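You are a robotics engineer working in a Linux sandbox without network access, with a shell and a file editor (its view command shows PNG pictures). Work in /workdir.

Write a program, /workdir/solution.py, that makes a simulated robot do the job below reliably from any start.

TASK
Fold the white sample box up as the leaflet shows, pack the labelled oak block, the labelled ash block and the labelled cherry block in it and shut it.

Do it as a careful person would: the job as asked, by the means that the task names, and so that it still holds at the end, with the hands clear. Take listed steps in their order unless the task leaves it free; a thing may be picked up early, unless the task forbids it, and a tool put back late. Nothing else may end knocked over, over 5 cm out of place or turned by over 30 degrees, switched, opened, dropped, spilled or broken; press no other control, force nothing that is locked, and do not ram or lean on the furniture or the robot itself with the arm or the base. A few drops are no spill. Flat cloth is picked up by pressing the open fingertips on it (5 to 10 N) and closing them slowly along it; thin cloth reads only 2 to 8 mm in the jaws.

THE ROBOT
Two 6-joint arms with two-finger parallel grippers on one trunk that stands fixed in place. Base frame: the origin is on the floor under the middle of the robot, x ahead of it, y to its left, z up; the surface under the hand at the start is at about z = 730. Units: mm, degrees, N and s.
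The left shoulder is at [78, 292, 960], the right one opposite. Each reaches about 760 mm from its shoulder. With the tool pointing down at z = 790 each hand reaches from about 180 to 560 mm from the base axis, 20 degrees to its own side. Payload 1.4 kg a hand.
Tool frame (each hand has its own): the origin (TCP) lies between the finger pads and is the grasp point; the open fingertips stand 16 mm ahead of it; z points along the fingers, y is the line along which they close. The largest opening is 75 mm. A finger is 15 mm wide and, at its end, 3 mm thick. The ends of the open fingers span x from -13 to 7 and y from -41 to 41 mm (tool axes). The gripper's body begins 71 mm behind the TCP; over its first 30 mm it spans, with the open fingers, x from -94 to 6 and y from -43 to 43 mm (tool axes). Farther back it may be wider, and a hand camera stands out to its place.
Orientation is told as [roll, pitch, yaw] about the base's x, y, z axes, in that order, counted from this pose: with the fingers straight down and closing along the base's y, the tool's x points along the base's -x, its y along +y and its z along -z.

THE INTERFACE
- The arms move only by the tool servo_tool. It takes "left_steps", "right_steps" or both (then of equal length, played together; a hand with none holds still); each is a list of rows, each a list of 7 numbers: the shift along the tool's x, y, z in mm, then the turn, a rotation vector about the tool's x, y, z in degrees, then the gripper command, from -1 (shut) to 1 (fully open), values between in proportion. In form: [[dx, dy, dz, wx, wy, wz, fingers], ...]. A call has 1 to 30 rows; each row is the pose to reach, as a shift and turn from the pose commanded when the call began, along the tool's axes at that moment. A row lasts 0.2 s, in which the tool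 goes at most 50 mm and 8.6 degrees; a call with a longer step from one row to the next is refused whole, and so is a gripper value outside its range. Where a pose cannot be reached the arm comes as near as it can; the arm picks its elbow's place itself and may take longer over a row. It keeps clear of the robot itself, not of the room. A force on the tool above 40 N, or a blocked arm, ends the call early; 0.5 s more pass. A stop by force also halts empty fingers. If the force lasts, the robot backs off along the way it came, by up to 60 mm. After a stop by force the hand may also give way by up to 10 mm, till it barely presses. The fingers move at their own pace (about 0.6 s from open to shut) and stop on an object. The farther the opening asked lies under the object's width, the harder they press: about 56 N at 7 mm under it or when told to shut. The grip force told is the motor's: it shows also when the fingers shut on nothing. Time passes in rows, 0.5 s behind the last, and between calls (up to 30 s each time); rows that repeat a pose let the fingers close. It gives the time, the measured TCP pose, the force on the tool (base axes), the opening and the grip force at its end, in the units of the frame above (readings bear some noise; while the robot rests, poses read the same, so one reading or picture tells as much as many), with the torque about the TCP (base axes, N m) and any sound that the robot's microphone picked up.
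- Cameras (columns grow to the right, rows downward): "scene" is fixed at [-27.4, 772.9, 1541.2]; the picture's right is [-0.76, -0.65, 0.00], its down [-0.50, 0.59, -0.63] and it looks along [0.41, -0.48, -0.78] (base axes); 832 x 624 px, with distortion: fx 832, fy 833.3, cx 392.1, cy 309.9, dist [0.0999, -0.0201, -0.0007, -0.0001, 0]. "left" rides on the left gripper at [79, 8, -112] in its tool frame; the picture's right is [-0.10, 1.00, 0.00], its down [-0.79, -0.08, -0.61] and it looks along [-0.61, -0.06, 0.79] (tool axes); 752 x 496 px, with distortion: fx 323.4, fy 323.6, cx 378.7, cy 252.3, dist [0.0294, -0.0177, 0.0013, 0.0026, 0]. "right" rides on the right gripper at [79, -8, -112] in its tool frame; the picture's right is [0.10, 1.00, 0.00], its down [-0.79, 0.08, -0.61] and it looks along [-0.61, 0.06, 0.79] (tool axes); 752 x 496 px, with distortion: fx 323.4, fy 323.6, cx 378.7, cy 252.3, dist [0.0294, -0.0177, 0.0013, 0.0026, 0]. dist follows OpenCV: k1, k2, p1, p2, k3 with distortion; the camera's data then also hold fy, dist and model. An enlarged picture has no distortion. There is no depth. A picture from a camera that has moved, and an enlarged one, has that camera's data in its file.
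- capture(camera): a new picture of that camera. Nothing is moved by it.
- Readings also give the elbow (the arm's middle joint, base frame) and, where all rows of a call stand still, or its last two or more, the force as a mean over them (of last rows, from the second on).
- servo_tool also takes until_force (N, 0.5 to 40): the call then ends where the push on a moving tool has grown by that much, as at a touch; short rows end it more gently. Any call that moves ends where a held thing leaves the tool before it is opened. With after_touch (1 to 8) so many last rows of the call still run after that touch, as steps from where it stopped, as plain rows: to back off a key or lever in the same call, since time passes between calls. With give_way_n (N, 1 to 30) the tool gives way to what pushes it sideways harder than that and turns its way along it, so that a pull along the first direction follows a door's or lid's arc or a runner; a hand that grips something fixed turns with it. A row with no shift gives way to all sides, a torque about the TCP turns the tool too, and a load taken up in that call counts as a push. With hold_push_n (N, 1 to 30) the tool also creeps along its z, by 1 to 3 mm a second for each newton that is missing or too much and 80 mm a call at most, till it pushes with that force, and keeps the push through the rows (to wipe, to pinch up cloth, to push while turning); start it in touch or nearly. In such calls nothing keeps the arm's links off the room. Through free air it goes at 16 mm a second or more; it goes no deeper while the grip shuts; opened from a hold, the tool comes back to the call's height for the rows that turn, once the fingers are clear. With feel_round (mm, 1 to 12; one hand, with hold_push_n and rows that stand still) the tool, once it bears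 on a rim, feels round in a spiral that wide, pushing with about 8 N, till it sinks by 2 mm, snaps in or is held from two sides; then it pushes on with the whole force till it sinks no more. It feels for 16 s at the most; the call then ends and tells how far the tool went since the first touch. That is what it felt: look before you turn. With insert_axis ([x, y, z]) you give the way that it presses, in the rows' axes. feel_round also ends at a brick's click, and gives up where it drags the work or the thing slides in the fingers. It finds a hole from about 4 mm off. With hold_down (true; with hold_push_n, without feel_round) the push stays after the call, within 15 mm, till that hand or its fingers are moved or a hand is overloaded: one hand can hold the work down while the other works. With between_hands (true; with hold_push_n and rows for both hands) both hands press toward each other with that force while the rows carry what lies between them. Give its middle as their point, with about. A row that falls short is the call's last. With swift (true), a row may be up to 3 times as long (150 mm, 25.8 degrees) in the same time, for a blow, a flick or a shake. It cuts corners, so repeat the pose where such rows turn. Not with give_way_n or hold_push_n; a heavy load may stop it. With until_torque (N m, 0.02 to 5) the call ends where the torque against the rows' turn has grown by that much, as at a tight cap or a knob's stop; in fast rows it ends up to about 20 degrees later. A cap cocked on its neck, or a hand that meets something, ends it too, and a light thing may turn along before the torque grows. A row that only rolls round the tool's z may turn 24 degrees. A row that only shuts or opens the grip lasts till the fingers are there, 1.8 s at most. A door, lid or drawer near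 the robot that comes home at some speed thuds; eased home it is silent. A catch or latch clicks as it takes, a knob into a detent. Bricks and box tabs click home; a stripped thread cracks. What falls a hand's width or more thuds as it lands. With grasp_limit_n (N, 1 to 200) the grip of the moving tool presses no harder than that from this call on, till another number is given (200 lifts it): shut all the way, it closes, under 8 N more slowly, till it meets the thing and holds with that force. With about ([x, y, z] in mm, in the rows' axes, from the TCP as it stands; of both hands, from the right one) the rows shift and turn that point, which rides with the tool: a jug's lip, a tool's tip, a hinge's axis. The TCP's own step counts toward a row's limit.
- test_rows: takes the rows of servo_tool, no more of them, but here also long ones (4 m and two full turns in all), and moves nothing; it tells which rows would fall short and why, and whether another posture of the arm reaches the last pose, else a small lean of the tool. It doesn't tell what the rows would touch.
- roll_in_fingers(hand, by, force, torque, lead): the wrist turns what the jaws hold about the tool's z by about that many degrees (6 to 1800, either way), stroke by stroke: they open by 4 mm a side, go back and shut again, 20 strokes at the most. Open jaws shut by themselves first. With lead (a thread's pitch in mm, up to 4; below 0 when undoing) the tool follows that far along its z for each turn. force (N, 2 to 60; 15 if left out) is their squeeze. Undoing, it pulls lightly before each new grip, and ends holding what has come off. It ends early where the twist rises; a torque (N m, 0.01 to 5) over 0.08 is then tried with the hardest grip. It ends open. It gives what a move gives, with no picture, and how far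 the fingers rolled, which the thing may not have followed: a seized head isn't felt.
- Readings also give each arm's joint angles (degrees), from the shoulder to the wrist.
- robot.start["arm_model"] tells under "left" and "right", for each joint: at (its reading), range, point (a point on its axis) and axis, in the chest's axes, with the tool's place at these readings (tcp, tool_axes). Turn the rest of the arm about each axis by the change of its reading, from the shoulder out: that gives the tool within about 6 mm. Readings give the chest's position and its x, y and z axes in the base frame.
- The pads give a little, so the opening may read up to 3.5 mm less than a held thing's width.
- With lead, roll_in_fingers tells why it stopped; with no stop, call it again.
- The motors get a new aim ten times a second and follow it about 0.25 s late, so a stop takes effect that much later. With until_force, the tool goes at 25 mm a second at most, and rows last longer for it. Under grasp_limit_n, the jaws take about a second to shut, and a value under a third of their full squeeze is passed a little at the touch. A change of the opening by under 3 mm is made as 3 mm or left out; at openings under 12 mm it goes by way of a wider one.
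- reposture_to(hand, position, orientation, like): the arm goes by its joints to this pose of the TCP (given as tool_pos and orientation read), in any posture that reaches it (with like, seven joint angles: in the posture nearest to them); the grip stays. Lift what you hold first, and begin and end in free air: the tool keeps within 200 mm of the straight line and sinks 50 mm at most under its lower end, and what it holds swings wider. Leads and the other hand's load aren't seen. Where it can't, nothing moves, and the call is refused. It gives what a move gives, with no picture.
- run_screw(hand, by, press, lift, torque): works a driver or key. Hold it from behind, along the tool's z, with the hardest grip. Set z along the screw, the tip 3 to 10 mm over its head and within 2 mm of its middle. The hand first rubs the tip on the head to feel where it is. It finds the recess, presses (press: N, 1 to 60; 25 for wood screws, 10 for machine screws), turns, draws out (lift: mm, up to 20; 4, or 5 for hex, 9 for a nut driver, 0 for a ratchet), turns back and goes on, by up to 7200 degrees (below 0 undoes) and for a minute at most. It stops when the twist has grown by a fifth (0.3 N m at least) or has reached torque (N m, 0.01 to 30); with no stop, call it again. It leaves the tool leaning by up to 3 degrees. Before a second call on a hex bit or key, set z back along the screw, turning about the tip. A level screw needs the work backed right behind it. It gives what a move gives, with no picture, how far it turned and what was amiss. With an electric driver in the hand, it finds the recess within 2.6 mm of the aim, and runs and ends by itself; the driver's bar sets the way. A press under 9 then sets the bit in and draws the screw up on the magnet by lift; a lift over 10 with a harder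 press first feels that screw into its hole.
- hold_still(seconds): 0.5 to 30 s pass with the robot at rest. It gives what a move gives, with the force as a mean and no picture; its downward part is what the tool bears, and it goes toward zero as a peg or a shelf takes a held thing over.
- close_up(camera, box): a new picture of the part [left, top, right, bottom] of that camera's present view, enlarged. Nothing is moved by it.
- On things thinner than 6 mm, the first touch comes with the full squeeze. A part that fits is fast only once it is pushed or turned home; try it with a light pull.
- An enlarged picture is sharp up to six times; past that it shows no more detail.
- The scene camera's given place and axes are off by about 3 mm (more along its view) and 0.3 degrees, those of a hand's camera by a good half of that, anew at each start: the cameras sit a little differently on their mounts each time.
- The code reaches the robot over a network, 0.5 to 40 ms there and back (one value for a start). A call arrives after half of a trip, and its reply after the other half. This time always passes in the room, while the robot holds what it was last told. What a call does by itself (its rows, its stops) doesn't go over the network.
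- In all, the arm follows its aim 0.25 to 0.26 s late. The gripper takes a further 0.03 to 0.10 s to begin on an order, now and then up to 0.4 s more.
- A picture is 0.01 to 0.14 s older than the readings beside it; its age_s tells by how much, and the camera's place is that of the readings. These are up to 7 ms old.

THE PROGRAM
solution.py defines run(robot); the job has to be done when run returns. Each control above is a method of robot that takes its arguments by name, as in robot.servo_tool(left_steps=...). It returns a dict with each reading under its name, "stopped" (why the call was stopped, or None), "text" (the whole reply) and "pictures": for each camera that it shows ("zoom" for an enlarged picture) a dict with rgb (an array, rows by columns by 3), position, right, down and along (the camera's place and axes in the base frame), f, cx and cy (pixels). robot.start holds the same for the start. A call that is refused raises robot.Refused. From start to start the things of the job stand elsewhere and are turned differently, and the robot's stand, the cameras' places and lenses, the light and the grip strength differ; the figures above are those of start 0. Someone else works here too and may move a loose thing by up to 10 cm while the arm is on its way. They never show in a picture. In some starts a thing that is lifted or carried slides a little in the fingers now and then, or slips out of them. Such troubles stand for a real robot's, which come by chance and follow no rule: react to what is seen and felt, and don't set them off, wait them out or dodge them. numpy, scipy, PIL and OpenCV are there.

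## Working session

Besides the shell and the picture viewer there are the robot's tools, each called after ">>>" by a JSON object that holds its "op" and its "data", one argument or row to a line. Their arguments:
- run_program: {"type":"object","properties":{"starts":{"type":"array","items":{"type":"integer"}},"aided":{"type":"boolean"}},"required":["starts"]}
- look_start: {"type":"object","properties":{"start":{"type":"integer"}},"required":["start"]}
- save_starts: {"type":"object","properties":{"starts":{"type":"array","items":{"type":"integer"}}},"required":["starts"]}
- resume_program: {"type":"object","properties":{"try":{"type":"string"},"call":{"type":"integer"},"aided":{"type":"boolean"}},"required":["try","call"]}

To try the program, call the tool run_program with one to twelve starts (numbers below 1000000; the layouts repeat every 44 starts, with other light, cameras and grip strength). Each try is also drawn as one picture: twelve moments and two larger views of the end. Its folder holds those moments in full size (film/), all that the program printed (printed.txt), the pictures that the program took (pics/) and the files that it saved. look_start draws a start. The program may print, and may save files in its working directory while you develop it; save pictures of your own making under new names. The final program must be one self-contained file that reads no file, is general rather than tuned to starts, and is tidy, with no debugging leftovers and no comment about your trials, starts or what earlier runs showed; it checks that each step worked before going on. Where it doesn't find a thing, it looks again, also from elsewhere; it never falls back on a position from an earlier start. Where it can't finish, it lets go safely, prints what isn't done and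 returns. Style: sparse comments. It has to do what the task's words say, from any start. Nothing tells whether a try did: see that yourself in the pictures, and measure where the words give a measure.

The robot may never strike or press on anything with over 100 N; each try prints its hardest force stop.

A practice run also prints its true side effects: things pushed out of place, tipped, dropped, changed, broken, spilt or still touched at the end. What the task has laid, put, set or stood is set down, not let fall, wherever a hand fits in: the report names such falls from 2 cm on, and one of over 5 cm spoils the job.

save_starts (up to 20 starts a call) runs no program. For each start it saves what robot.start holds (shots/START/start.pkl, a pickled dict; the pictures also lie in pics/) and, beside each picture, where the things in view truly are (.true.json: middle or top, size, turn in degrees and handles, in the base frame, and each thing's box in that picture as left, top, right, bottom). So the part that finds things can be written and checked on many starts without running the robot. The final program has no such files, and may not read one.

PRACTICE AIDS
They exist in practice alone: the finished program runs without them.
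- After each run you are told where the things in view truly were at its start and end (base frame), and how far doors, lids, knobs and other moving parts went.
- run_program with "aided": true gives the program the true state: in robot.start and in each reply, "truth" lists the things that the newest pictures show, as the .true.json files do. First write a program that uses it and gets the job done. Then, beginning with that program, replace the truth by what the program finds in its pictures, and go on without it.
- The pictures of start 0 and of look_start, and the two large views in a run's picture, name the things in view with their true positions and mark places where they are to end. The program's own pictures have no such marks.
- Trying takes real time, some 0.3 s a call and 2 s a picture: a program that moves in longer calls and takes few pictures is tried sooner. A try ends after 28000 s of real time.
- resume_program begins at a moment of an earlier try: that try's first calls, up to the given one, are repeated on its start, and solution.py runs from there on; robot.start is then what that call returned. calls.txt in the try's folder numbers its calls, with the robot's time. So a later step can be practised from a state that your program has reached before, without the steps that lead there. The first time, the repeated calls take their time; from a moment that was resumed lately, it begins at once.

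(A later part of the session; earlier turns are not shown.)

```bash
cd /workdir; cat src/fold.py
```

```text
# ---------------------------------------------------------------- folding

# name: the crease's middle, the way out, the flap's width, and how far along the crease a hand may work
FLAPS = {'side+': ((96.5, 0), (1, 0), 47.0, 60), 'side-': ((-96.5, 0), (-1, 0), 47.0, 60),
         'wing+': ((92.2, 230), (1, 0), 39.5, 30), 'wing-': ((-92.2, 230), (-1, 0), 39.5, 30),
         'tuck': ((0, 297.2), (0, 1), 39.1, 50),
         'front': ((0, -86.5), (0, -1), 99.5, 15), 'inner': ((0, -141.4), (0, -1), 44.6, 15)}


class Flap(Work):
    """Jaws across a crease whose flap lies on the table, the outer pad on the flap."""

    def __init__(self, cell, arm, name, shift, flip, lean, tilt):
        super().__init__(cell, arm, shift, flip, lean, tilt)
        crease, out, self.length, _ = FLAPS[name]
        self.name, self.out, self.lean, self.tilt = name, vec(*out, 0), lean, tilt
        self.axis = np.cross(UP, self.out)
        self.crease = vec(*crease, 0) + shift * self.axis
        self.R = leaning(np.degrees(np.arctan2(out[1], out[0])) + 90 * flip, lean)
        self.outer = np.sign(self.out @ self.R[:, 1])
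        self.cost = abs(lean) / 3 + abs(shift) / 25

    @classmethod
    def ways(cls, cell, name, leans=(0,), tilts=(0,)):
        span = FLAPS[name][3]
        return [cls(cell, arm, name, shift, flip, lean, tilt) for arm in cell.arms.values()
                for shift in np.linspace(-span, span, 5 if span > 30 else 3) for flip in (1, -1) for lean in leans for tilt in tilts]

    def aim(self, reach, height, tilt, width, push=0.0, lift=0.0, finger=1):
        """The outer (or inner) fingertip `reach` beyond the crease, the tool leaning outward by `tilt`."""
        at = sole(self.lean) + vec(0, finger * self.outer * width / 2, 0)
        pose = placed(self.crease + self.out * reach + UP * height, rv(self.axis * tilt) @ self.R, at)
        return Aim(pose, UP * lift - self.out * push, at, width)

    def tip(self, finger=1):
        p = self.where(sole(self.lean) + vec(0, finger * self.outer * self.arm.read('opening') / 2, 0)) - self.crease
        return p @ self.out, p[2]

    def off_line(self, spots):
        return np.abs((spots - self.crease) @ self.axis)


class Pinch(Flap):
    """Squeezes the flap's edge against the inner finger's foothold and tips it up, so that it stays ajar."""
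    PRESS, WIDTH, WIDEST, TILT, SHARE = 19.5, 66.0, 75.0, 19.0, 0.85

    def __init__(self, *manner):
        super().__init__(*manner)
        self.ajar, self.level, self.wide = max(0, self.cell.angles[self.name]), 0.0, self.WIDTH + 8
        self.inset = min(self.WIDTH - self.length * cos(self.ajar), 42)

    def straddle(self, inset, tilt, width, press=0.0, share=1.0, opening=None):
        """The inner finger stands `inset` behind the crease and bears that share of the press."""
        aim = self.aim(-inset, CARD, -tilt, width, finger=-1)
        at = aim.at * (1, 2 * share - 1, 1)
        return pressing(aim._replace(at=at, opening=width if opening is None else opening), press)

    def flat(self, width, press, opening=None):
        return self.straddle(self.inset, self.level - np.degrees(CARD / width), width, press, self.SHARE, opening)

    def land(self):
        """Sets one fingertip on the card and the other on the table, and feels how level the jaws are."""
        self.touch(self.straddle(self.inset, -np.degrees(CARD / self.wide), self.wide, share=0.5), 12)
        self.level = np.degrees((self.tip()[1] - self.tip(-1)[1] + CARD) / self.wide)
        self.go(self.flat(self.wide, self.PRESS))

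    def outline(self):
        return [lifted(self.straddle(self.inset, 0, self.wide), 45), self.straddle(self.inset, -3, self.wide, self.PRESS),
                self.straddle(self.inset, 20, self.WIDTH - 5, self.PRESS)]

    def run(self):
        L, ajar, press = self.length, self.ajar, self.PRESS
        self.land()
        self.go(self.flat(self.WIDTH, press, 0), hold=9, grasp_limit_n=12.5)
        told(self, 'shut')  #D
        if self.arm.read('opening') > self.WIDEST:
            self.inset -= self.arm.read('opening') - self.WIDEST + 2
            self.go(self.flat(self.WIDEST - 2, 7, self.WIDEST - 3), hold=4)
            self.go(self.flat(self.WIDEST - 2, press, self.WIDEST - 3))
            told(self, 'slid')  #D
        held, foot, aims, tilt = self.arm.read('opening'), -self.tip(-1)[0], [], 0.0
        for angle in np.arange(ajar + 3, 90, 3):
            reach = held + L * (cos(angle) - cos(ajar)) + 1.5 * (sin(angle) - sin(ajar))
            height = L * sin(angle) - 1.5
            tilt = np.degrees(np.arctan2(height, reach) - np.arcsin(min(1, (L * sin(ajar) + 1.5) / np.hypot(reach, height))))
            aim = self.straddle(foot, self.level + tilt, reach * cos(tilt) + height * sin(tilt), press,
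                                min(1, self.SHARE + (angle - ajar) / 20), 0)
            # A crease sets only with time, and the edge may slip off before the end.
            aims += [aim._replace(force=aim.force - 3 * self.out * min(1, (tilt + 3) / 15))] * (4 if angle > 17 else 1)
            if tilt > self.TILT:
                break
        if held > L - 4:
            self.go(*aims, hold=7)
            told(self, 'top', True)  #D
            self.go(self.straddle(foot + 1, tilt, min(75, self.arm.read('opening') + 10), 8),
                    self.straddle(foot + 1, tilt / 2, self.wide - 2, 5))
        clear = self.straddle(foot + 1, 0, self.wide)
        self.go(pressing(clear, 3), lifted(clear, 6), lifted(self.straddle(foot - 8, 0, self.wide), 55))


class FrontPinch(Pinch):
    """The inner finger has to stand on the narrow wall top, or two creases share the bend and both spring back."""
    WIDTH, WIDEST = 54.0, 49.0


class Nip(Pinch):
    """Shuts the jaws on a flap that is ajar: its edge stays on the outer pad while the hand rises with it."""
    PRESS, OVER, SLANT = 12.0, 110.0, 4.0

    def holding(self, angle, width, press=1.0):
        L, tilt = self.length, min(self.SLANT, 90 - angle)
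        edge = vec(L * cos(angle) + 1.5 * sin(angle), 1.5 + L * sin(angle) - 1.5 * cos(angle))
        aim = self.aim(*(edge - L * sin(self.ajar) * vec(sin(tilt), cos(tilt))), tilt - self.level, width or CARD)
        return pressing(aim._replace(at=aim.at * (1, 0, 1), opening=width), press)

    def outline(self):
        return super().outline()[:2] + [self.holding(self.OVER, 0)]

    def run(self):
        reach, angles = self.length * cos(self.ajar), np.arange(self.ajar, 90 - self.SLANT)
        widths = (self.length * sin(self.ajar) * cos(angles + self.SLANT) + CARD) / sin(angles + self.SLANT)
        self.land()
        self.go(self.flat(self.WIDTH, self.PRESS, self.WIDTH - 1), hold=2, grasp_limit_n=200)
        aims = [self.holding(self.ajar, width, 9) for width in np.linspace(61, reach, int((61 - reach) / 4) + 2)]
        for width in np.linspace(reach, 13, max(2, int((reach - 13) / 3.2) + 1))[1:]:
            angle = np.interp(-width, -widths, angles)
            aims += [self.holding(angle, width, np.interp(angle, (15, 40), (6, 2.5)))] * 2
        self.go(*aims, hold=1)
        self.go(*[self.holding(a, 0) for a in np.linspace(min(angle + 12, 90), 90, 6)], grasp_limit_n=50)
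        self.go(*[self.holding(a, 0) for a in np.linspace(90, self.OVER, 4)], hold=17)
        told(self, 'over', True)  #D
        loose = self.holding(85, 0, 0)._replace(opening=50.0)
        self.go(self.holding(85, 0, 0))
        self.go(loose, loose, lifted(loose, 45), grasp_limit_n=200)


class Hook(Flap):
    """Lays a flap that stands half upright almost flat on its panel, so that it springs back upright."""
    MOMENT, OVER = 200.0, 172.0  # N mm that a crease takes; degrees

    def behind(self, angle, moment=0.0):
        r = self.length - 16
        return self.aim(r * cos(angle) + 1.5 * sin(angle), 1.5 + r * sin(angle) - 1.5 * cos(angle), 5, 30,
                        moment / r * sin(angle), moment / r * cos(angle))

    def strain(self, spots):
        return self.off_line(spots) / 25

    def edge(self, gap):
        angle = self.cell.angles[self.name]
        return self.aim(self.length * cos(angle) + 18 * sin(self.tilt) + gap, self.length * sin(angle) - 18, self.tilt, 60)

    def outline(self):
        return [lifted(self.edge(12), 45), self.edge(12), self.behind(90, 200), self.behind(160, 300)]

    def run(self):
        ajar, over = self.cell.angles[self.name], self.OVER
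        self.stand(self.edge(12), 0)
        self.go(self.edge(0), *[self.behind(angle, self.MOMENT * np.clip((angle - ajar) / (ajar + 15), 0, 1))
                                for angle in np.linspace(max(70, ajar + 10), over - 15, 6)], self.behind(over, 1.4 * self.MOMENT))
        self.cell.wait(5)
        told(self, 'over', True)  #D
        self.go(*[self.behind(a, m) for a, m in zip(np.linspace(over, 80, 5)[1:], self.MOMENT * vec(0.5, 0.2, 0, 0))],
                self.aim(22, self.length - 16, 5, 30), self.aim(22, 75, 5, 30), step=15)


class Tilt(Wall):
    """Bends a side that stands half upright inward, as far as its ears allow."""
    OVER = 144.0

    def outline(self):
        return super().outline() + [self.aim(118), self.aim(self.OVER)]

    def run(self):
        self.take()
        self.go(*[pressing(self.aim(angle), 2) for angle in np.linspace(90, self.OVER, 10)[1:]], hold=2)
        self.cell.wait(5)
        told(self, 'over', True)  #D
        self.go(*map(self.aim, np.linspace(self.OVER, 96, 7)[1:]))
        self.leave()


def chain(front, top, inner, back=0.0):
    """Reach and height of the front wall's top and of a point `back` from the inner wall's edge, and that wall's slope."""
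    slopes = np.cumsum((front, top, inner))
    points = np.cumsum(vec(48.2, 6.7, 44.6 - back)[:, None] * np.c_[cos(slopes), sin(slopes)], 0) + (0, 1.5)
    return points[0], points[2] + 1.5 * vec(sin(slopes[2]), -cos(slopes[2])), slopes[2]


class Raise(Flap):
    """Hooks the front wall up by its far edge, grasps it as deep as the wall top and creases that."""

    def riding(self, front, top, inner, push=0.0, gap=0.0):
        _, edge, slope = chain(front, top, inner)
        tip = edge - np.interp(slope, (10, 70), (5, 9)) * vec(sin(self.tilt), cos(self.tilt))
        lift = np.clip(min(200, 12 * slope) - push * edge[1], 0, 200) / edge[0] * (push > 0)
        return self.aim(tip[0] + gap, max(tip[1], 0), self.tilt, 30, push, lift)

    def grasped(self, front, top, opening=0.0, depth=52.0):
        _, tip, slope = chain(front, top, 0, depth)
        return self.aim(*tip, 90 - slope, max(opening, 3))._replace(opening=opening)

    def strain(self, spots):
        return self.off_line(spots) / 25

    def rest(self):
        return vec(*(max(0, self.cell.angles[name]) for name in family('front')))

    def outline(self):
        start = self.riding(*self.rest(), gap=9)
        return [lifted(start, 40), start, self.riding(22, 14, 26, 4), self.grasped(44, 18, 14), self.grasped(15, 78)]

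    def run(self):
        rest = self.rest()
        start = self.riding(*rest, gap=9)
        press = 3.0 * (apply(start.pose, start.at)[2] < 2)
        (self.touch if press else self.stand)(start, 2 * press)
        self.go(pressing(self.riding(*rest), press, -2 * self.out), pressing(self.riding(*rest), press, -5.5 * self.out), step=4)
        told(self, 'edge')  #D
        way = (((0, 3, 8), 6), ((1, 6, 11), 6), ((5, 9, 16), 5.5), ((12, 12, 21), 4.5), ((22, 14, 25), 3.7), ((34, 14, 25), 3.2))
        self.go(*[self.riding(*np.maximum(rest, state), push) for state, push in way], step=8)
        told(self, 'up', True)  #D
        self.go(self.grasped(42, 26, 16, 25)._replace(force=-3 * self.out), self.grasped(44, 18, 14, 54)._replace(force=-3 * self.out),
                step=8, ease=True)
        self.arm.grip(0.0, hold=3, grasp_limit_n=50)
        told(self, 'grasp', True)  #D
        if self.arm.read('opening') < 1.2:
            raise Trouble('the front wall is not in the jaws')
        self.go(*[self.grasped(*state) for state in np.linspace((38, 26), (15, 78), 6)], hold=8)
        told(self, 'bent', True)  #D
        self.go(self.grasped(18, 58), self.grasped(20, 42))
        loose = self.grasped(20, 42)._replace(opening=30.0)
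        self.go(loose, loose, loose._replace(pose=backed(loose.pose, 70)))


class Roll(Flap):
    """The inner fingertip stands the front up and takes the inner wall over and down; then the jaws squeeze it home."""
    MOMENT = 220.0

    def behind(self, front, bend, off=0.0, load=1.0):
        top = min(0.7 * bend, 90)
        end, edge, slope = chain(front, top, bend - top)
        slope = max(slope, 95)
        bite = np.interp(slope, (100, 140, 180), (22, 14, 11))
        tip = edge - bite * vec(cos(slope), sin(slope)) + (2 * max(sin(slope), 0), 0) + off * vec(sin(slope), -cos(slope))
        if front < 90:
            push, lift = load * self.MOMENT * tip[::-1] / (tip @ tip)
        else:
            push, lift = np.linalg.solve(vec(tip, tip - end)[:, ::-1], self.MOMENT * vec(1.2, np.interp(bend, (55, 80), (0.6, 1))))
        width = max(14, end[0] - tip[0] + np.interp(slope, (110, 150), (0, 16)))
        return self.aim(*tip, np.interp(slope, (130, 200), (self.tilt, 0)), width, push, lift, finger=-1)

    def strain(self, spots):
        return self.off_line(spots) / 12

    def rest(self):
        return self.cell.angles['front'], bend_of(self.cell.angles, 'inner')

    def squeeze(self, width, press=0.0, opening=None, tilt=0.0):
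        return pressing(self.aim(1.5, 14, tilt, width), press)._replace(opening=width if opening is None else opening)

    def ridge(self, reach, press=0.0):
        """The shut jaws on the wall top."""
        return pressing(self.aim(reach, 51.5, 0, 0), press)

    def seat(self):
        """Under a light grip the pads drag the tabs into the mouths of their slots; a press from above sends them home."""
        self.go(self.squeeze(10, -2, 0), hold=20)
        reach = (self.tip()[0] + self.tip(-1)[0]) / 2 - 1
        self.go(self.squeeze(10, 0, 0), hold=6, grasp_limit_n=9)
        self.go(*[self.squeeze(10, press, 0) for press in (14, 14, 14, 19)], hold=5, step=2)
        self.go(self.squeeze(10, 0, 0))
        told(self, 'down', True)  #D
        over = lifted(self.ridge(reach), 10)
        self.go(self.squeeze(10, 0, 22), over._replace(opening=22.0), over, over, step=20, grasp_limit_n=200)
        told(self, 'above', True)  #D
        self.go(self.ridge(reach), *[self.ridge(reach, press) for press in (5, 8, 12, 18, 24)], hold=5, step=4)
        told(self, 'ridge', True)  #D
        self.go(self.ridge(reach, 4), over)

    def outline(self):
        start = self.behind(*self.rest(), 14, 0)
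        return [lifted(start, 50), start, self.behind(70, 60), self.behind(90, 100), self.squeeze(40, 6), self.ridge(-3, 20)]

    def run(self):
        front, bend = self.rest()
        self.go(self.behind(front, bend, 14, 0), step=15, ease=True)
        self.arm.settle()
        self.go(self.behind(front, bend, 0, 0), step=8)
        way = [*np.linspace((front + 8, bend + 14), (88, bend + 22), 6), *[(90, a) for a in range(66, 140, 12) if a > bend + 26]]
        self.follow(*[self.behind(*state) for state in way])
        told(self, 'rolled', True)  #D
        self.go(self.aim(-28, 22, 0, 34, 0, -8, finger=-1), self.squeeze(24, 6), self.squeeze(18, 2), step=4, grasp_limit_n=200)
        for tilt in (0, 0, -3, 3, -3, 0, -6, 4, -6, 0):
            self.go(self.squeeze(10, -2, 0, tilt), hold=6)
            told(self, 'hard')  #D
            if self.arm.read('opening') < 11:
                break
        if 5 < self.arm.read('opening') < 11:
            self.seat()
        else:
            self.go(self.squeeze(10, 0, 40), hold=2)
        retreat(self.cell, self.arm, 60)


class Ear(Work):
    """Grasps an ear from above and turns it round the end of its side wall."""
    OVER = 145.0

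    def __init__(self, cell, arm, name, flip, lean):
        super().__init__(cell, arm, flip, lean)
        self.name, self.cost = name, abs(lean) / 3
        self.signs = np.sign(PANELS[name][3][0] + (0,))
        self.R = leaning(90 * flip, lean)

    def aim(self, angle, opening):
        grasp = placed(self.signs * (96.5, 83.2 + 34, 0) + 25 * UP, self.R)
        turn = about(self.signs * (96.5, 83.2, 0), UP * angle * self.signs[0] * self.signs[1])
        return Aim(turn @ grasp, NONE, TIP, opening)

    def strain(self, spots):
        return 400 / np.linalg.norm(spots - self.signs * (96.5, 83.2, 0), axis=1)

    def outline(self):
        start = self.cell.angles[self.name]
        return [lifted(self.aim(start, 40), 45), self.aim(start, 40)] + [self.aim(a, 3) for a in (50, 100, self.OVER)]

    def run(self):
        start = self.cell.angles[self.name]
        self.go(lifted(self.aim(start, 40), 32), ease=True)
        self.arm.settle()
        self.go(self.aim(start, 40), step=12, ease=True)
        self.arm.grip(1.0, grasp_limit_n=35)
        told(self, 'grasp')  #D
        self.go(*[self.aim(a, 1.0) for a in np.linspace(start, self.OVER, 12)[1:]], hold=10, turn=8)
        told(self, 'over', True)  #D
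        self.go(*[self.aim(a, 1.0) for a in np.linspace(self.OVER, 88, 5)[1:]], turn=8)
        self.go(self.aim(88, 24), self.aim(88, 24), lifted(self.aim(88, 24), 50), step=15)


BASE_SPOTS = [(u, v) for u in (-25, 0, 25) for v in (-45, 0, 45)]
BACK_SPOTS = [(u, v) for u in (-25, 0, 25) for v in (25, 50, 65)]
EAR_SPOTS = BASE_SPOTS + [(-60, -165), (0, -165), (60, -165), (-40, 170), (40, 170)]
LATCHED = {'front': 90.0, 'top': 88.0, 'inner': 92.0, 'front ear+': 90.0, 'front ear-': 90.0, 'side+': 90.0, 'side-': 90.0}


def bend(cell, name, stroke, goal, least):
    """Works at a crease till it rests at the goal, or till some strokes have gained nothing."""
    cell.failures.clear()
    while cell.angles[name] < goal and cell.failures.total() < (8 if cell.angles[name] < least else 2):
        before = cell.angles[name]
        stroke(cell, name)
        if cell.angles[name] < before + 1.5:
            cell.failures[cell.chosen] += 1
    if cell.angles[name] < least:
        raise Trouble('a flap keeps springing back')


def curling(cell, name):
    return Job(cell, (Pinch if cell.angles[name] < 11 else Nip).ways(cell, name), family(name))


def curl(cell, name):
    perform(cell, curling(cell, name), [name])


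def side_stroke(cell, name):
    if cell.angles[name] < 48:
        curl(cell, name)
    else:
        perform(cell, Job(cell, Tilt.ways(cell, name, range(-45, 46, 15)), family(name)), family(name))


def ear_stroke(cell, name):
    works = [Ear(cell, arm, name, flip, lean) for arm in cell.arms.values() for flip in (1, -1) for lean in (0, -12, 12, 24)]
    moving = [name, PANELS[name][0]]
    perform(cell, Job(cell, works, moving, [{name: a} for a in (0, 60, 100, 150)], standing_on(EAR_SPOTS, 12.0)), moving, 6.0)


def tuck_stroke(cell, name):
    if cell.angles[name] < 44:
        curl(cell, name)
    else:
        perform(cell, Job(cell, Hook.ways(cell, name, (0, -10, 10), (22, 8)), [name], [{name: a} for a in (60, 100, 150)],
                          standing_on(BASE_SPOTS, 18.0)), [name])


def fold_sides(cell):
    for name in sorted(('side+', 'side-'), key=lambda name: -curling(cell, name).rate(cell.box).score):
        bend(cell, name, side_stroke, 76, 68)


def fold_ears(cell):
    for name in ('back ear+', 'front ear+', 'back ear-', 'front ear-'):
        bend(cell, name, ear_stroke, 66, 55)


def square_sides(cell):
    for name in ('side+', 'side-'):
        if cell.angles[name] < 78:
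            perform(cell, Job(cell, Wall.ways(cell, name, (-30, -15, 0, 15, 30)), family(name)), [name], 0.0)


def raise_front(cell):
    def raising():
        return Job(cell, Raise.ways(cell, 'front', (0, -10, 10), (14,)), moving, [{'front': 35, 'top': 16, 'inner': 30}],
                   standing_on(BACK_SPOTS, 14.0))
    moving = family('front')
    cell.failures.clear()
    while cell.failures.total() < 6:
        if cell.angles['front'] < 8:
            perform(cell, Both(Job(cell, FrontPinch.ways(cell, 'inner'), moving), raising()), ['inner'], 8.0)
        if perform(cell, raising(), ['front', 'inner']) and cell.angles['front'] > 8:
            return
        cell.failures[cell.chosen] += 1
    raise Trouble('the front wall keeps springing back')


def roll_front(cell):
    cell.failures.clear()
    cell.heard = ''
    while cell.failures.total() < 6:
        square_sides(cell)
        perform(cell, Job(cell, Roll.ways(cell, 'front', (0, -10, 10), (0, 8)), family('front') + ['front ear+', 'front ear-'],
                          [{'front': 85, 'top': 30, 'inner': 60}], standing_on(BACK_SPOTS, 18.0)), ['front', 'inner'])
        if abs(cell.angles['front'] - 90) < 7 and cell.heard.count('click') > 1:
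            cell.angles.update(LATCHED)
            cell.locked.update(LATCHED)
            return
        cell.failures[cell.chosen] += 1
    raise Trouble('the tabs stay out of their slots')


def fold_lid_flaps(cell):
    """The wings are left splayed: they hold the lid shut by bearing on the side walls."""
    for name in ('wing+', 'wing-'):
        bend(cell, name, curl, 48, 40)
    bend(cell, 'tuck', tuck_stroke, 93, 86)
```

```bash
cd /workdir; cat src/pack.py src/lid.py src/main.py
```

```text
# ---------------------------------------------------------------- packing

PLACES = (53.0, -53.0, 0.0)


def block_grasp(flip, lean, along=0.0):
    """The tool's pose in the block's axes: jaws across it, leaning along it."""
    return placed((along, 0, -2), leaning(90 - 90 * flip, flip * lean), sole(flip * lean))


def place_of(u):
    return flat_pose(u, 2, 90, CARD + BLOCK[2] / 2)


class Put(Work):
    """Stands for setting the blocks down in the box."""

    def __init__(self, cell, arm, flip, lean):
        super().__init__(cell, arm, flip, lean)
        self.grasp = block_grasp(flip, lean)

    def outline(self):
        return [lifted(Aim(place_of(u) @ self.grasp, opening=46.0), height) for u in PLACES[:2] for height in (40, 75)]


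def ferry(start, end, count=7):
    """Level poses from above one place of a block to above another."""
    turn, heights = wrap(yaw_of(end) - yaw_of(start)), np.linspace(start[2, 3] + 55, end[2, 3] + 72, count)
    return [flat_pose(*(start[:2, 3] + (end[:2, 3] - start[:2, 3]) * share), yaw_of(start) + turn * share, max(height, TABLE + 84))
            for share, height in zip(np.linspace(0, 1, count), heights)]


def plan_ferry(cell, arm, block, goal):
    """The best way to take the block to the goal: its room, the block's poses on the way, and the grasp."""
    options, card = [], cell.card()
    for start in (block.pose, block.pose @ flat_pose(0, 0, 180, 0)):
        way = np.array([start, *ferry(start, goal), goal])
        for flip, lean, along in product((1, -1), range(-48, 49, 12), (0, -25, 25)):
            grasp = block_grasp(flip, lean, along)
            poses = way @ grasp
            margin = room(cell, arm, poses, 60.0, ignored='board').min()
            if margin > 0:
                margin = min(margin, 2 * apart(balls(arm, poses, 46.0), card).min() + 20)
            options.append((capped(margin) - abs(lean) / 5 - abs(along) / 4, way, grasp))
    return max(options, key=lambda option: option[0])


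def sight_block(cell, arm, block):
    """Where the block lies as seen from the hand that hovers over it."""
    cell.wait()
    seen = blocks_in(cell, cell.look(arm.hand), block.pose[:3, 3], 90)
    label = apply(block.pose, (LABEL_PLACE, 0, 0))
    for other in seen:
        if np.linalg.norm(apply(other.pose, (LABEL_PLACE, 0, 0)) - label) < 22:
            turn = wrap(yaw_of(other.pose) - yaw_of(block.pose), 180)
            if abs(turn) < 8:
                return T(p=apply(other.pose, (LABEL_PLACE, 0, 0)) - label) @ about(label, UP * turn)
    raise Trouble('a block has moved')


def set_down(arm, aim):
    arm.move(lifted(aim, 8), step=15, ease=True)
    arm.settle()
    arm.move(pressing(aim, 4), step=3, hold=1)
    arm.laden, loose = False, aim._replace(opening=arm.read('opening') + 8)
    arm.move(loose, hold=2)
    arm.move(lifted(loose, 75), step=12)


def holding(arm):
    return abs(arm.read('opening') - BLOCK[1]) < 5


def pack_block(cell, arm, block, way, grasp):
    pick = Aim(way[0] @ grasp, opening=66.0)
    bring(cell, arm, lifted(pick, 70), *[Aim(pose @ grasp, opening=66.0) for pose in way])
    pick = moved(sight_block(cell, arm, block), pick)
    arm.move(lifted(pick, 22), ease=True)
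    arm.settle()
    arm.move(pick, pressing(lifted(pick, -7), 5), step=6, hold=1)
    error = apply(arm.pose(), TIP)[2] - apply(arm.goal(), TIP)[2]
    pick = lifted(pick, np.clip(error, -4, 6))
    arm.move(pick, step=3)
    arm.grip(0.0, hold=2, grasp_limit_n=40)
    note('   held', arm.read('opening'), arm.read('grasp_force'), 'touch %.1f' % error)  #D
    if not holding(arm):
        raise Trouble('the block is not in the jaws')
    pick, arm.laden = pick._replace(opening=0.0), True
    *over, put = [Aim(pose @ grasp, opening=0.0) for pose in way[1:]]
    try:
        arm.move(lifted(pick, 20), *over, ease=True)
        arm.settle()
        peek(cell, arm.hand)  #D
        if not holding(arm):
            raise Trouble('the block has slipped out')
        set_down(arm, put)
    except Trouble:
        if arm.laden and holding(arm):
            arm.move(Aim(raised(arm.pose(), 85)), over[0])
            set_down(arm, pick)
        raise


def drag_block(cell, arm, block, others):
    """Draws a block that lies too far to be grasped nearer, under two fingertips."""
    board, here = cell.obstacles['board'][0], block.pose[:3, 3]
    shoulder, ways = arm.kin.points[0] * (1, 1, 0) + here * UP, []
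    for way in (70 * board[:3, 1], -70 * board[:3, 1], 45 * unit(shoulder - here)):
        free = all(np.abs(apply(inv(other.pose), here + way))[1] > 50 for other in others)
        ways.append((np.linalg.norm(here + way - shoulder) + 100 * (not free), way))
    way, options = min(ways, key=lambda option: option[0])[1], []
    for heading, lean, opening in product(range(-180, 180, 10), range(0, 66, 8), (50.0, 16.0)):
        aim = Aim(placed(here + UP * BLOCK[2] / 2, leaning(heading, lean), sole(lean)), NONE, sole(lean), opening)
        if abs(aim.pose[:3, 1] @ block.pose[:3, 1]) * opening < 24:
            poses = np.array([T(p=shift) @ aim.pose for shift in (35 * UP, NONE, way, way + 35 * UP)])
            options.append((capped(room(cell, arm, poses, opening, ignored='board').min()) - lean / 6 + opening / 10, aim))
    aim = max(options, key=lambda option: option[0])[1]
    bring(cell, arm, lifted(aim, 35))
    aim = moved(sight_block(cell, arm, block), aim)
    arm.move(lifted(aim, 8), step=15, ease=True)
    arm.settle()
    end = moved(T(p=way), aim)
    arm.move(pressing(aim, 2), pressing(aim, 5), step=3)
    arm.move(pressing(end, 5, 2.5 * unit(way)), step=10, hold=1)
    arm.move(pressing(end, 2), lifted(end, 35), step=10)


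def take_stock(cell):
    """The blocks in the box and those elsewhere; looks farther afield till all are found."""
    box, board = cell.box[:3, 3], cell.obstacles['board'][0][:3, 3]
    left, right = cell.arms.values()
    blocks, earlier = [], []
    for arm, spot, radius in [(right, box, 90), (right, board, 130), (left, box, 90), (right, (box + board) / 2, 130),
                              (right, board, 200), (right, box, 90), (left, apply(cell.box, (0, 150, 0)), 200)]:
        other = cell.other(arm)
        if apart(bulk(other), spot + np.outer((50, 150, 250), UP)) < 110:
            park(cell, other)
        blocks = distinct(blocks + scout(cell, arm, spot + 20 * UP, earlier[2:], radius))
        earlier.append(arm.q)
        if len(blocks) >= len(BLOCKS):
            break
    inside = [np.abs(apply(inv(cell.box), block.pose[:3, 3])[:2]).max() < 75 for block in blocks]
    return [b for b, x in zip(blocks, inside) if x], [b for b, x in zip(blocks, inside) if not x]


def free_place(cell, packed):
    """Where across the box the next block goes: in the middle of the widest gap, or at its outer end."""
    spans = sorted((u.min(), u.max()) for block in packed
                   for u in [apply(inv(cell.box) @ block.pose, [(x, y, 0) for x in (-55, 55) for y in (-21, 21)])[:, 0]])
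    ends = [-85.0, *np.ravel(spans), 85.0]
    low, high = max(zip(ends[::2], ends[1::2]), key=lambda pair: pair[1] - pair[0])
    return PLACES[0] if high == 85 and low < 24 else PLACES[1] if low == -85 and high > -24 else (low + high) / 2, high - low


def pack(cell):
    arm = cell.arms['right']
    packing = Job(cell, [Put(cell, arm, flip, lean) for flip in (1, -1) for lean in (12, 24)])
    cell.failures.clear()
    arrange(cell, Both(packing, Shutting(cell)), 4.0)
    for _ in range(12):
        checkpoint(cell)  #D
        packed, loose = take_stock(cell)
        if len(packed) >= len(BLOCKS):
            return
        if not loose:
            continue
        u, width = free_place(cell, packed)
        if width < BLOCK[1] + 8:
            block = max(packed, key=lambda block: abs(wrap(yaw_of(inv(cell.box) @ block.pose) - 90, 180))
                        + np.abs(apply(inv(cell.box), block.pose[:3, 3])[0] - PLACES).min())
            loose, (u, width) = [block], free_place(cell, [other for other in packed if other is not block])
        loose.sort(key=lambda block: list(BLOCKS).index(block.name))
        plans = [(block, *plan_ferry(cell, arm, block, cell.box @ place_of(u))) for block in loose]
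        block, score, way, grasp = max(plans, key=lambda plan: min(plan[1], 2))
        note('pack', len(packed), len(loose), block.name, round(score), 'u %.0f' % u, grasp[:3, 2], grasp[:3, 3])  #D
        if score > -6:
            attempt(cell, lambda: pack_block(cell, arm, block, way, grasp))
        else:
            attempt(cell, lambda: drag_block(cell, arm, block, [other for other in loose if other is not block]))
    raise Trouble('%d of the blocks are in the box' % len(packed))

# ---------------------------------------------------------------- the lid

def lid_angles(slope):
    back = min(90.0, max(0.6 * slope, slope - 13))
    return {'back': back, 'lid': slope - back}


def lid_frame(slope):
    """From axes on the lid's outer face (u, away from its hinge, inward) to box axes."""
    return panel_frames(lid_angles(slope))['lid'] @ T(p=(0, 134.7, 0))


def lid_slope(cell):
    return cell.angles['back'] + cell.angles['lid']


def front_holds(cell, slope, during=slice(None)):
    grasps = [Aim(placed((u, -83.2, 42), leaning(heading, lean), NONE), NONE, NONE, 28.0)
              for u in (-55, 0, 55) for heading in (0, 180) for lean in (-45, -30, -15, 0, 15, 30, 45)]
    return Holds(grasps, 5.0, during, card_points({**cell.angles, **lid_angles(slope)}, family('back')))


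class LidWork(Work):
    """While the lid goes up, the other hand grasps the front wall, or the box would tip."""

    def perform(self, hold):
        cell = self.cell
        self.holder, self.hold = Work(cell, cell.other(self.arm)), hold
        bring_both(cell, self.arm, moved(cell.box, self.outline()[0]), moved(cell.box, lifted(hold, 45)))
        glance(cell, self.holder.arm)
        self.holder.go(lifted(hold, 25), lifted(hold, 0), step=15, ease=True)
        self.holder.arm.grip(0.0, grasp_limit_n=40)
        self.holder.go(pressing(hold, 5)._replace(opening=0.0))
        self.run()

    def free_front(self):
        self.holder.go(lifted(self.hold, 0)._replace(opening=0.0))
        self.holder.go(lifted(self.hold, 0), hold=1)
        self.holder.go(lifted(self.hold, 32), moved(T(p=vec(0, -90, 0)), lifted(self.hold, 40)))


class Lift(LidWork):
    """Takes the lid up by a wing, which turns between the pads, till it stays ajar."""

    def __init__(self, cell, arm, side, splay):
        super().__init__(cell, arm, side, splay)
        self.side, self.splay, self.cost = side, splay, (20 - splay) / 5

    def grasped(self, slope, opening=0.0):
        lid = lid_frame(slope)
        wing = lid @ T(rv((0, self.side * self.splay, 0)), (self.side * 92.2, 95, 1.5))
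        R = wing[:3, :3] @ rv((-0.75 * slope - 6, 0, 0)) @ leaning(-90, 0)
        return Aim(placed(apply(wing, (0, 0, 30)), R, NONE), NONE, NONE, opening)

    def outline(self):
        start = self.grasped(max(0, lid_slope(self.cell)), 50)
        return [start._replace(pose=backed(start.pose, 45)), start, self.grasped(45), self.grasped(90)]

    def run(self):
        start = max(0, lid_slope(self.cell))
        self.go(self.grasped(start, 50), step=12, ease=True)
        self.arm.grip(0.0, hold=1, grasp_limit_n=14)
        told(self, 'wing')  #D
        self.go(*map(self.grasped, np.linspace(start, 90, 19)[1:]), hold=12)
        told(self, 'up', 'scene')  #D
        loose = self.grasped(45, 40)
        self.go(*map(self.grasped, (78, 66, 55, 45)), loose, loose, loose._replace(pose=backed(loose.pose, 60)))
        self.free_front()


class Poke(Work):
    """Lays the straight sides of both fingers on the other wing, one at its crease, and folds it in."""
    WIDTH = 22.0

    def __init__(self, cell, arm, side, lean):
        super().__init__(cell, arm, side, lean)
        self.side, self.lean = side, lean

    def beside(self, slope, off=0.0, squeeze=0.0):
        lid = lid_frame(slope)
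        R = rv(lid[:3, 1] * self.side * -16) @ rv((self.lean * (slope / 150) ** 2, 0, 0)) @ leaning(90 - 90 * self.side, 0)
        at = vec(7, np.sign(R[:, 1] @ lid[:3, 2]) * self.WIDTH / 2, 16)
        tip = apply(lid, (self.side * (85.5 + off), 98, 29))
        return Aim(placed(tip, R, at), vec(-self.side * squeeze, 0, 0), at, self.WIDTH)

    def outline(self):
        return [self.beside(124, 45), self.beside(150, 25), self.beside(124, 0, 8), self.beside(150, 0, 8)]


class Push(LidWork):
    """The inner fingertip pushes the lid over from behind; the outer pad is there to fold a wing in."""
    WIDTH, TILT = 74.0, 22.0

    def __init__(self, cell, arm, side, lean):
        super().__init__(cell, arm, side, lean)
        self.side, self.lean, self.poke = side, lean, None

    def behind(self, slope, off=34.0, squeeze=0.0, push=1.3, gap=0.0):
        lid = lid_frame(slope)
        along, inward = lid[:3, 1], lid[:3, 2]
        lean = np.interp(slope, (40, 110), (-24, self.lean))
        R = rv(along * self.side * np.interp(slope, (70, 120), (0, -self.TILT))) @ rv((lean, 0, 0)) @ leaning(90, 0)
        at = vec(7, -self.side * np.sign(R[0, 1]) * self.WIDTH / 2, 16)
        corner = apply(lid, (self.side * (14 + off), 163.5, 0))
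        depth = np.interp(slope, (70, 120), (22, 52))
        tip = corner + depth * (R[:, 2] if slope < 90 + lean else -along) + vec(0, gap, 0)
        return Aim(placed(tip, R, at), push * inward - vec(self.side * squeeze, 0, 0), at, self.WIDTH)

    def first_slope(self):
        return float(np.clip(lid_slope(self.cell) - 10, 18, 100))

    def outline(self):
        first = self.first_slope()
        start = self.behind(first, gap=22, push=0)
        return [lifted(start, 60), start, *(self.behind(max(first, slope)) for slope in (60, 95, 124)),
                self.behind(180, 26, push=5), self.behind(124, 0, 8, 0), self.behind(150, 0, 8, 0)]

    def together(self, *steps):
        """Both hands go through (slope, this hand's distance, the other's distance, squeeze) in step."""
        self.arm.send([{**self.row(self.behind(slope, own, squeeze)), **self.poke.row(self.poke.beside(slope, other, squeeze))}
                       for slope, own, other, squeeze in steps])

    def run(self):
        cell, poke, first = self.cell, self.poke, self.first_slope()
        self.go(self.behind(first, gap=22, push=0), step=12)
        self.go(*[self.behind(slope, push=min(1.3, slope / 40)) for slope in np.arange(124, first, -4.8)[::-1]], step=25)
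        told(self, '124', 'scene')  #D
        self.free_front()
        cell.angles.update(lid_angles(124))
        poke.arm.opening = poke.WIDTH
        travel(cell, poke.arm, cell.box @ poke.outline()[0].pose)
        poke.arm.settle()
        poke.go(poke.beside(124, 30), step=8)
        self.together(*[(124, max(0, 34 - 5 * i), max(0, 30 - 4.4 * i), np.clip(1.3 * (i - 2), 0, 8)) for i in range(1, 13)])
        told(self, 'squeezed', 'scene')  #D
        self.together(*[(slope, 0, 0, 8) for slope in range(126, 155, 2)])
        told(self, '154', 'scene')  #D
        self.together(*[(154, off, off, squeeze) for off, squeeze in ((0, 6), (2, 4), (5, 2), (10, 0), (16, 0), (22, 0), (26, 0))])
        told(self, 'loose', 'scene')  #D
        poke.go(moved(T(p=vec(0, -90, 30)), poke.beside(154, 45)))
        cell.angles.update(lid_angles(181), **{'wing+': 88.0, 'wing-': 88.0})
        self.go(*[self.behind(slope, 26, 0, 4) for slope in np.linspace(156, 180, 10)], step=15)
        self.go(self.behind(180, 26, 0, 12), hold=15)
        told(self, 'pressed', 'scene')  #D
        self.go(*[lifted(self.behind(180, 26), height) for height in (4, 20, 70)], step=5)


class Shutting:
    """One hand pushes the lid over and folds the near wing in, the other folds the far wing in."""

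    def __init__(self, cell):
        left, right = cell.arms.values()
        self.cell, self.pokes = cell, [Poke(cell, right, 1, lean) for lean in (30, 45, 58, 70)]
        self.pushes = Job(cell, [Push(cell, left, -1, lean) for lean in (-36, -24, -12, 0)], family('back'), [],
                          front_holds(cell, 124, slice(5)))
        self.outlines = [stacked(poke.outline()) for poke in self.pokes]

    def rate(self, box):
        options = []
        pokes = [(poke, *loaded(self.cell, poke.arm, moved(box, outline))) for poke, outline in zip(self.pokes, self.outlines)]
        for score, push, _, ahead in self.pushes.rate_works(box):
            for poke, margin, led, _ in pokes:
                clear = min(margin.min(), *(between(ahead[[i]], led[[i]])[0] for i in (-2, -1)))
                options.append((min(score, capped(clear)), push, poke))
        score, push, poke = max(options, key=lambda option: option[0])
        push.poke = poke
        choice = Choice(score, push, ()) if score < -10 else self.pushes.rate(box, only=push)
        return choice._replace(score=min(score, choice.score))


def shut(cell):
    left, moving = cell.arms['left'], family('back')
    cell.failures.clear()
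    for _ in range(6):
        if lid_slope(cell) < 20:
            lifting = Job(cell, [Lift(cell, left, side, splay) for side in (1, -1) for splay in (0, 10, 20)], moving,
                          [lid_angles(slope) for slope in (45, 90)], front_holds(cell, 90))
            perform(cell, lifting, ['back', 'lid'], 2.0)
        else:
            perform(cell, Shutting(cell), ['back', 'lid', 'wing+', 'wing-'], 2.0)
            cell.wait(8)
            check(cell, 'back', 'lid')
            if lid_slope(cell) > 176 and min(cell.angles['wing+'], cell.angles['wing-']) > 78:
                return
        cell.failures[cell.chosen] += 1
    raise Trouble('the lid stays ajar')

# ---------------------------------------------------------------- the job

STEPS = [('finding the things', survey), ('folding the sides up', fold_sides), ('folding the ears in', fold_ears),
         ('raising the front wall', raise_front), ('locking the front wall', roll_front),
         ("folding the lid's flaps", fold_lid_flaps), ('packing the blocks', pack), ('shutting the lid', shut)]


def run(robot):
    cell, steps = Cell(robot), list(STEPS)  #F
    cell, steps = begin(robot, list(STEPS))  #D
    try:
        while steps:
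            stage(cell, steps)  #D
            steps[0][1](cell)
            steps.pop(0)
        print('The box is folded, packed and shut.')
    except (Trouble, robot.Refused) as trouble:
        print('Not done: %s (%s).' % (', '.join(name for name, _ in steps), trouble))
        let_go(cell)
    for arm in cell.arms.values():
        with suppress(Trouble):
            park(cell, arm)
    finish(cell)  #D
```

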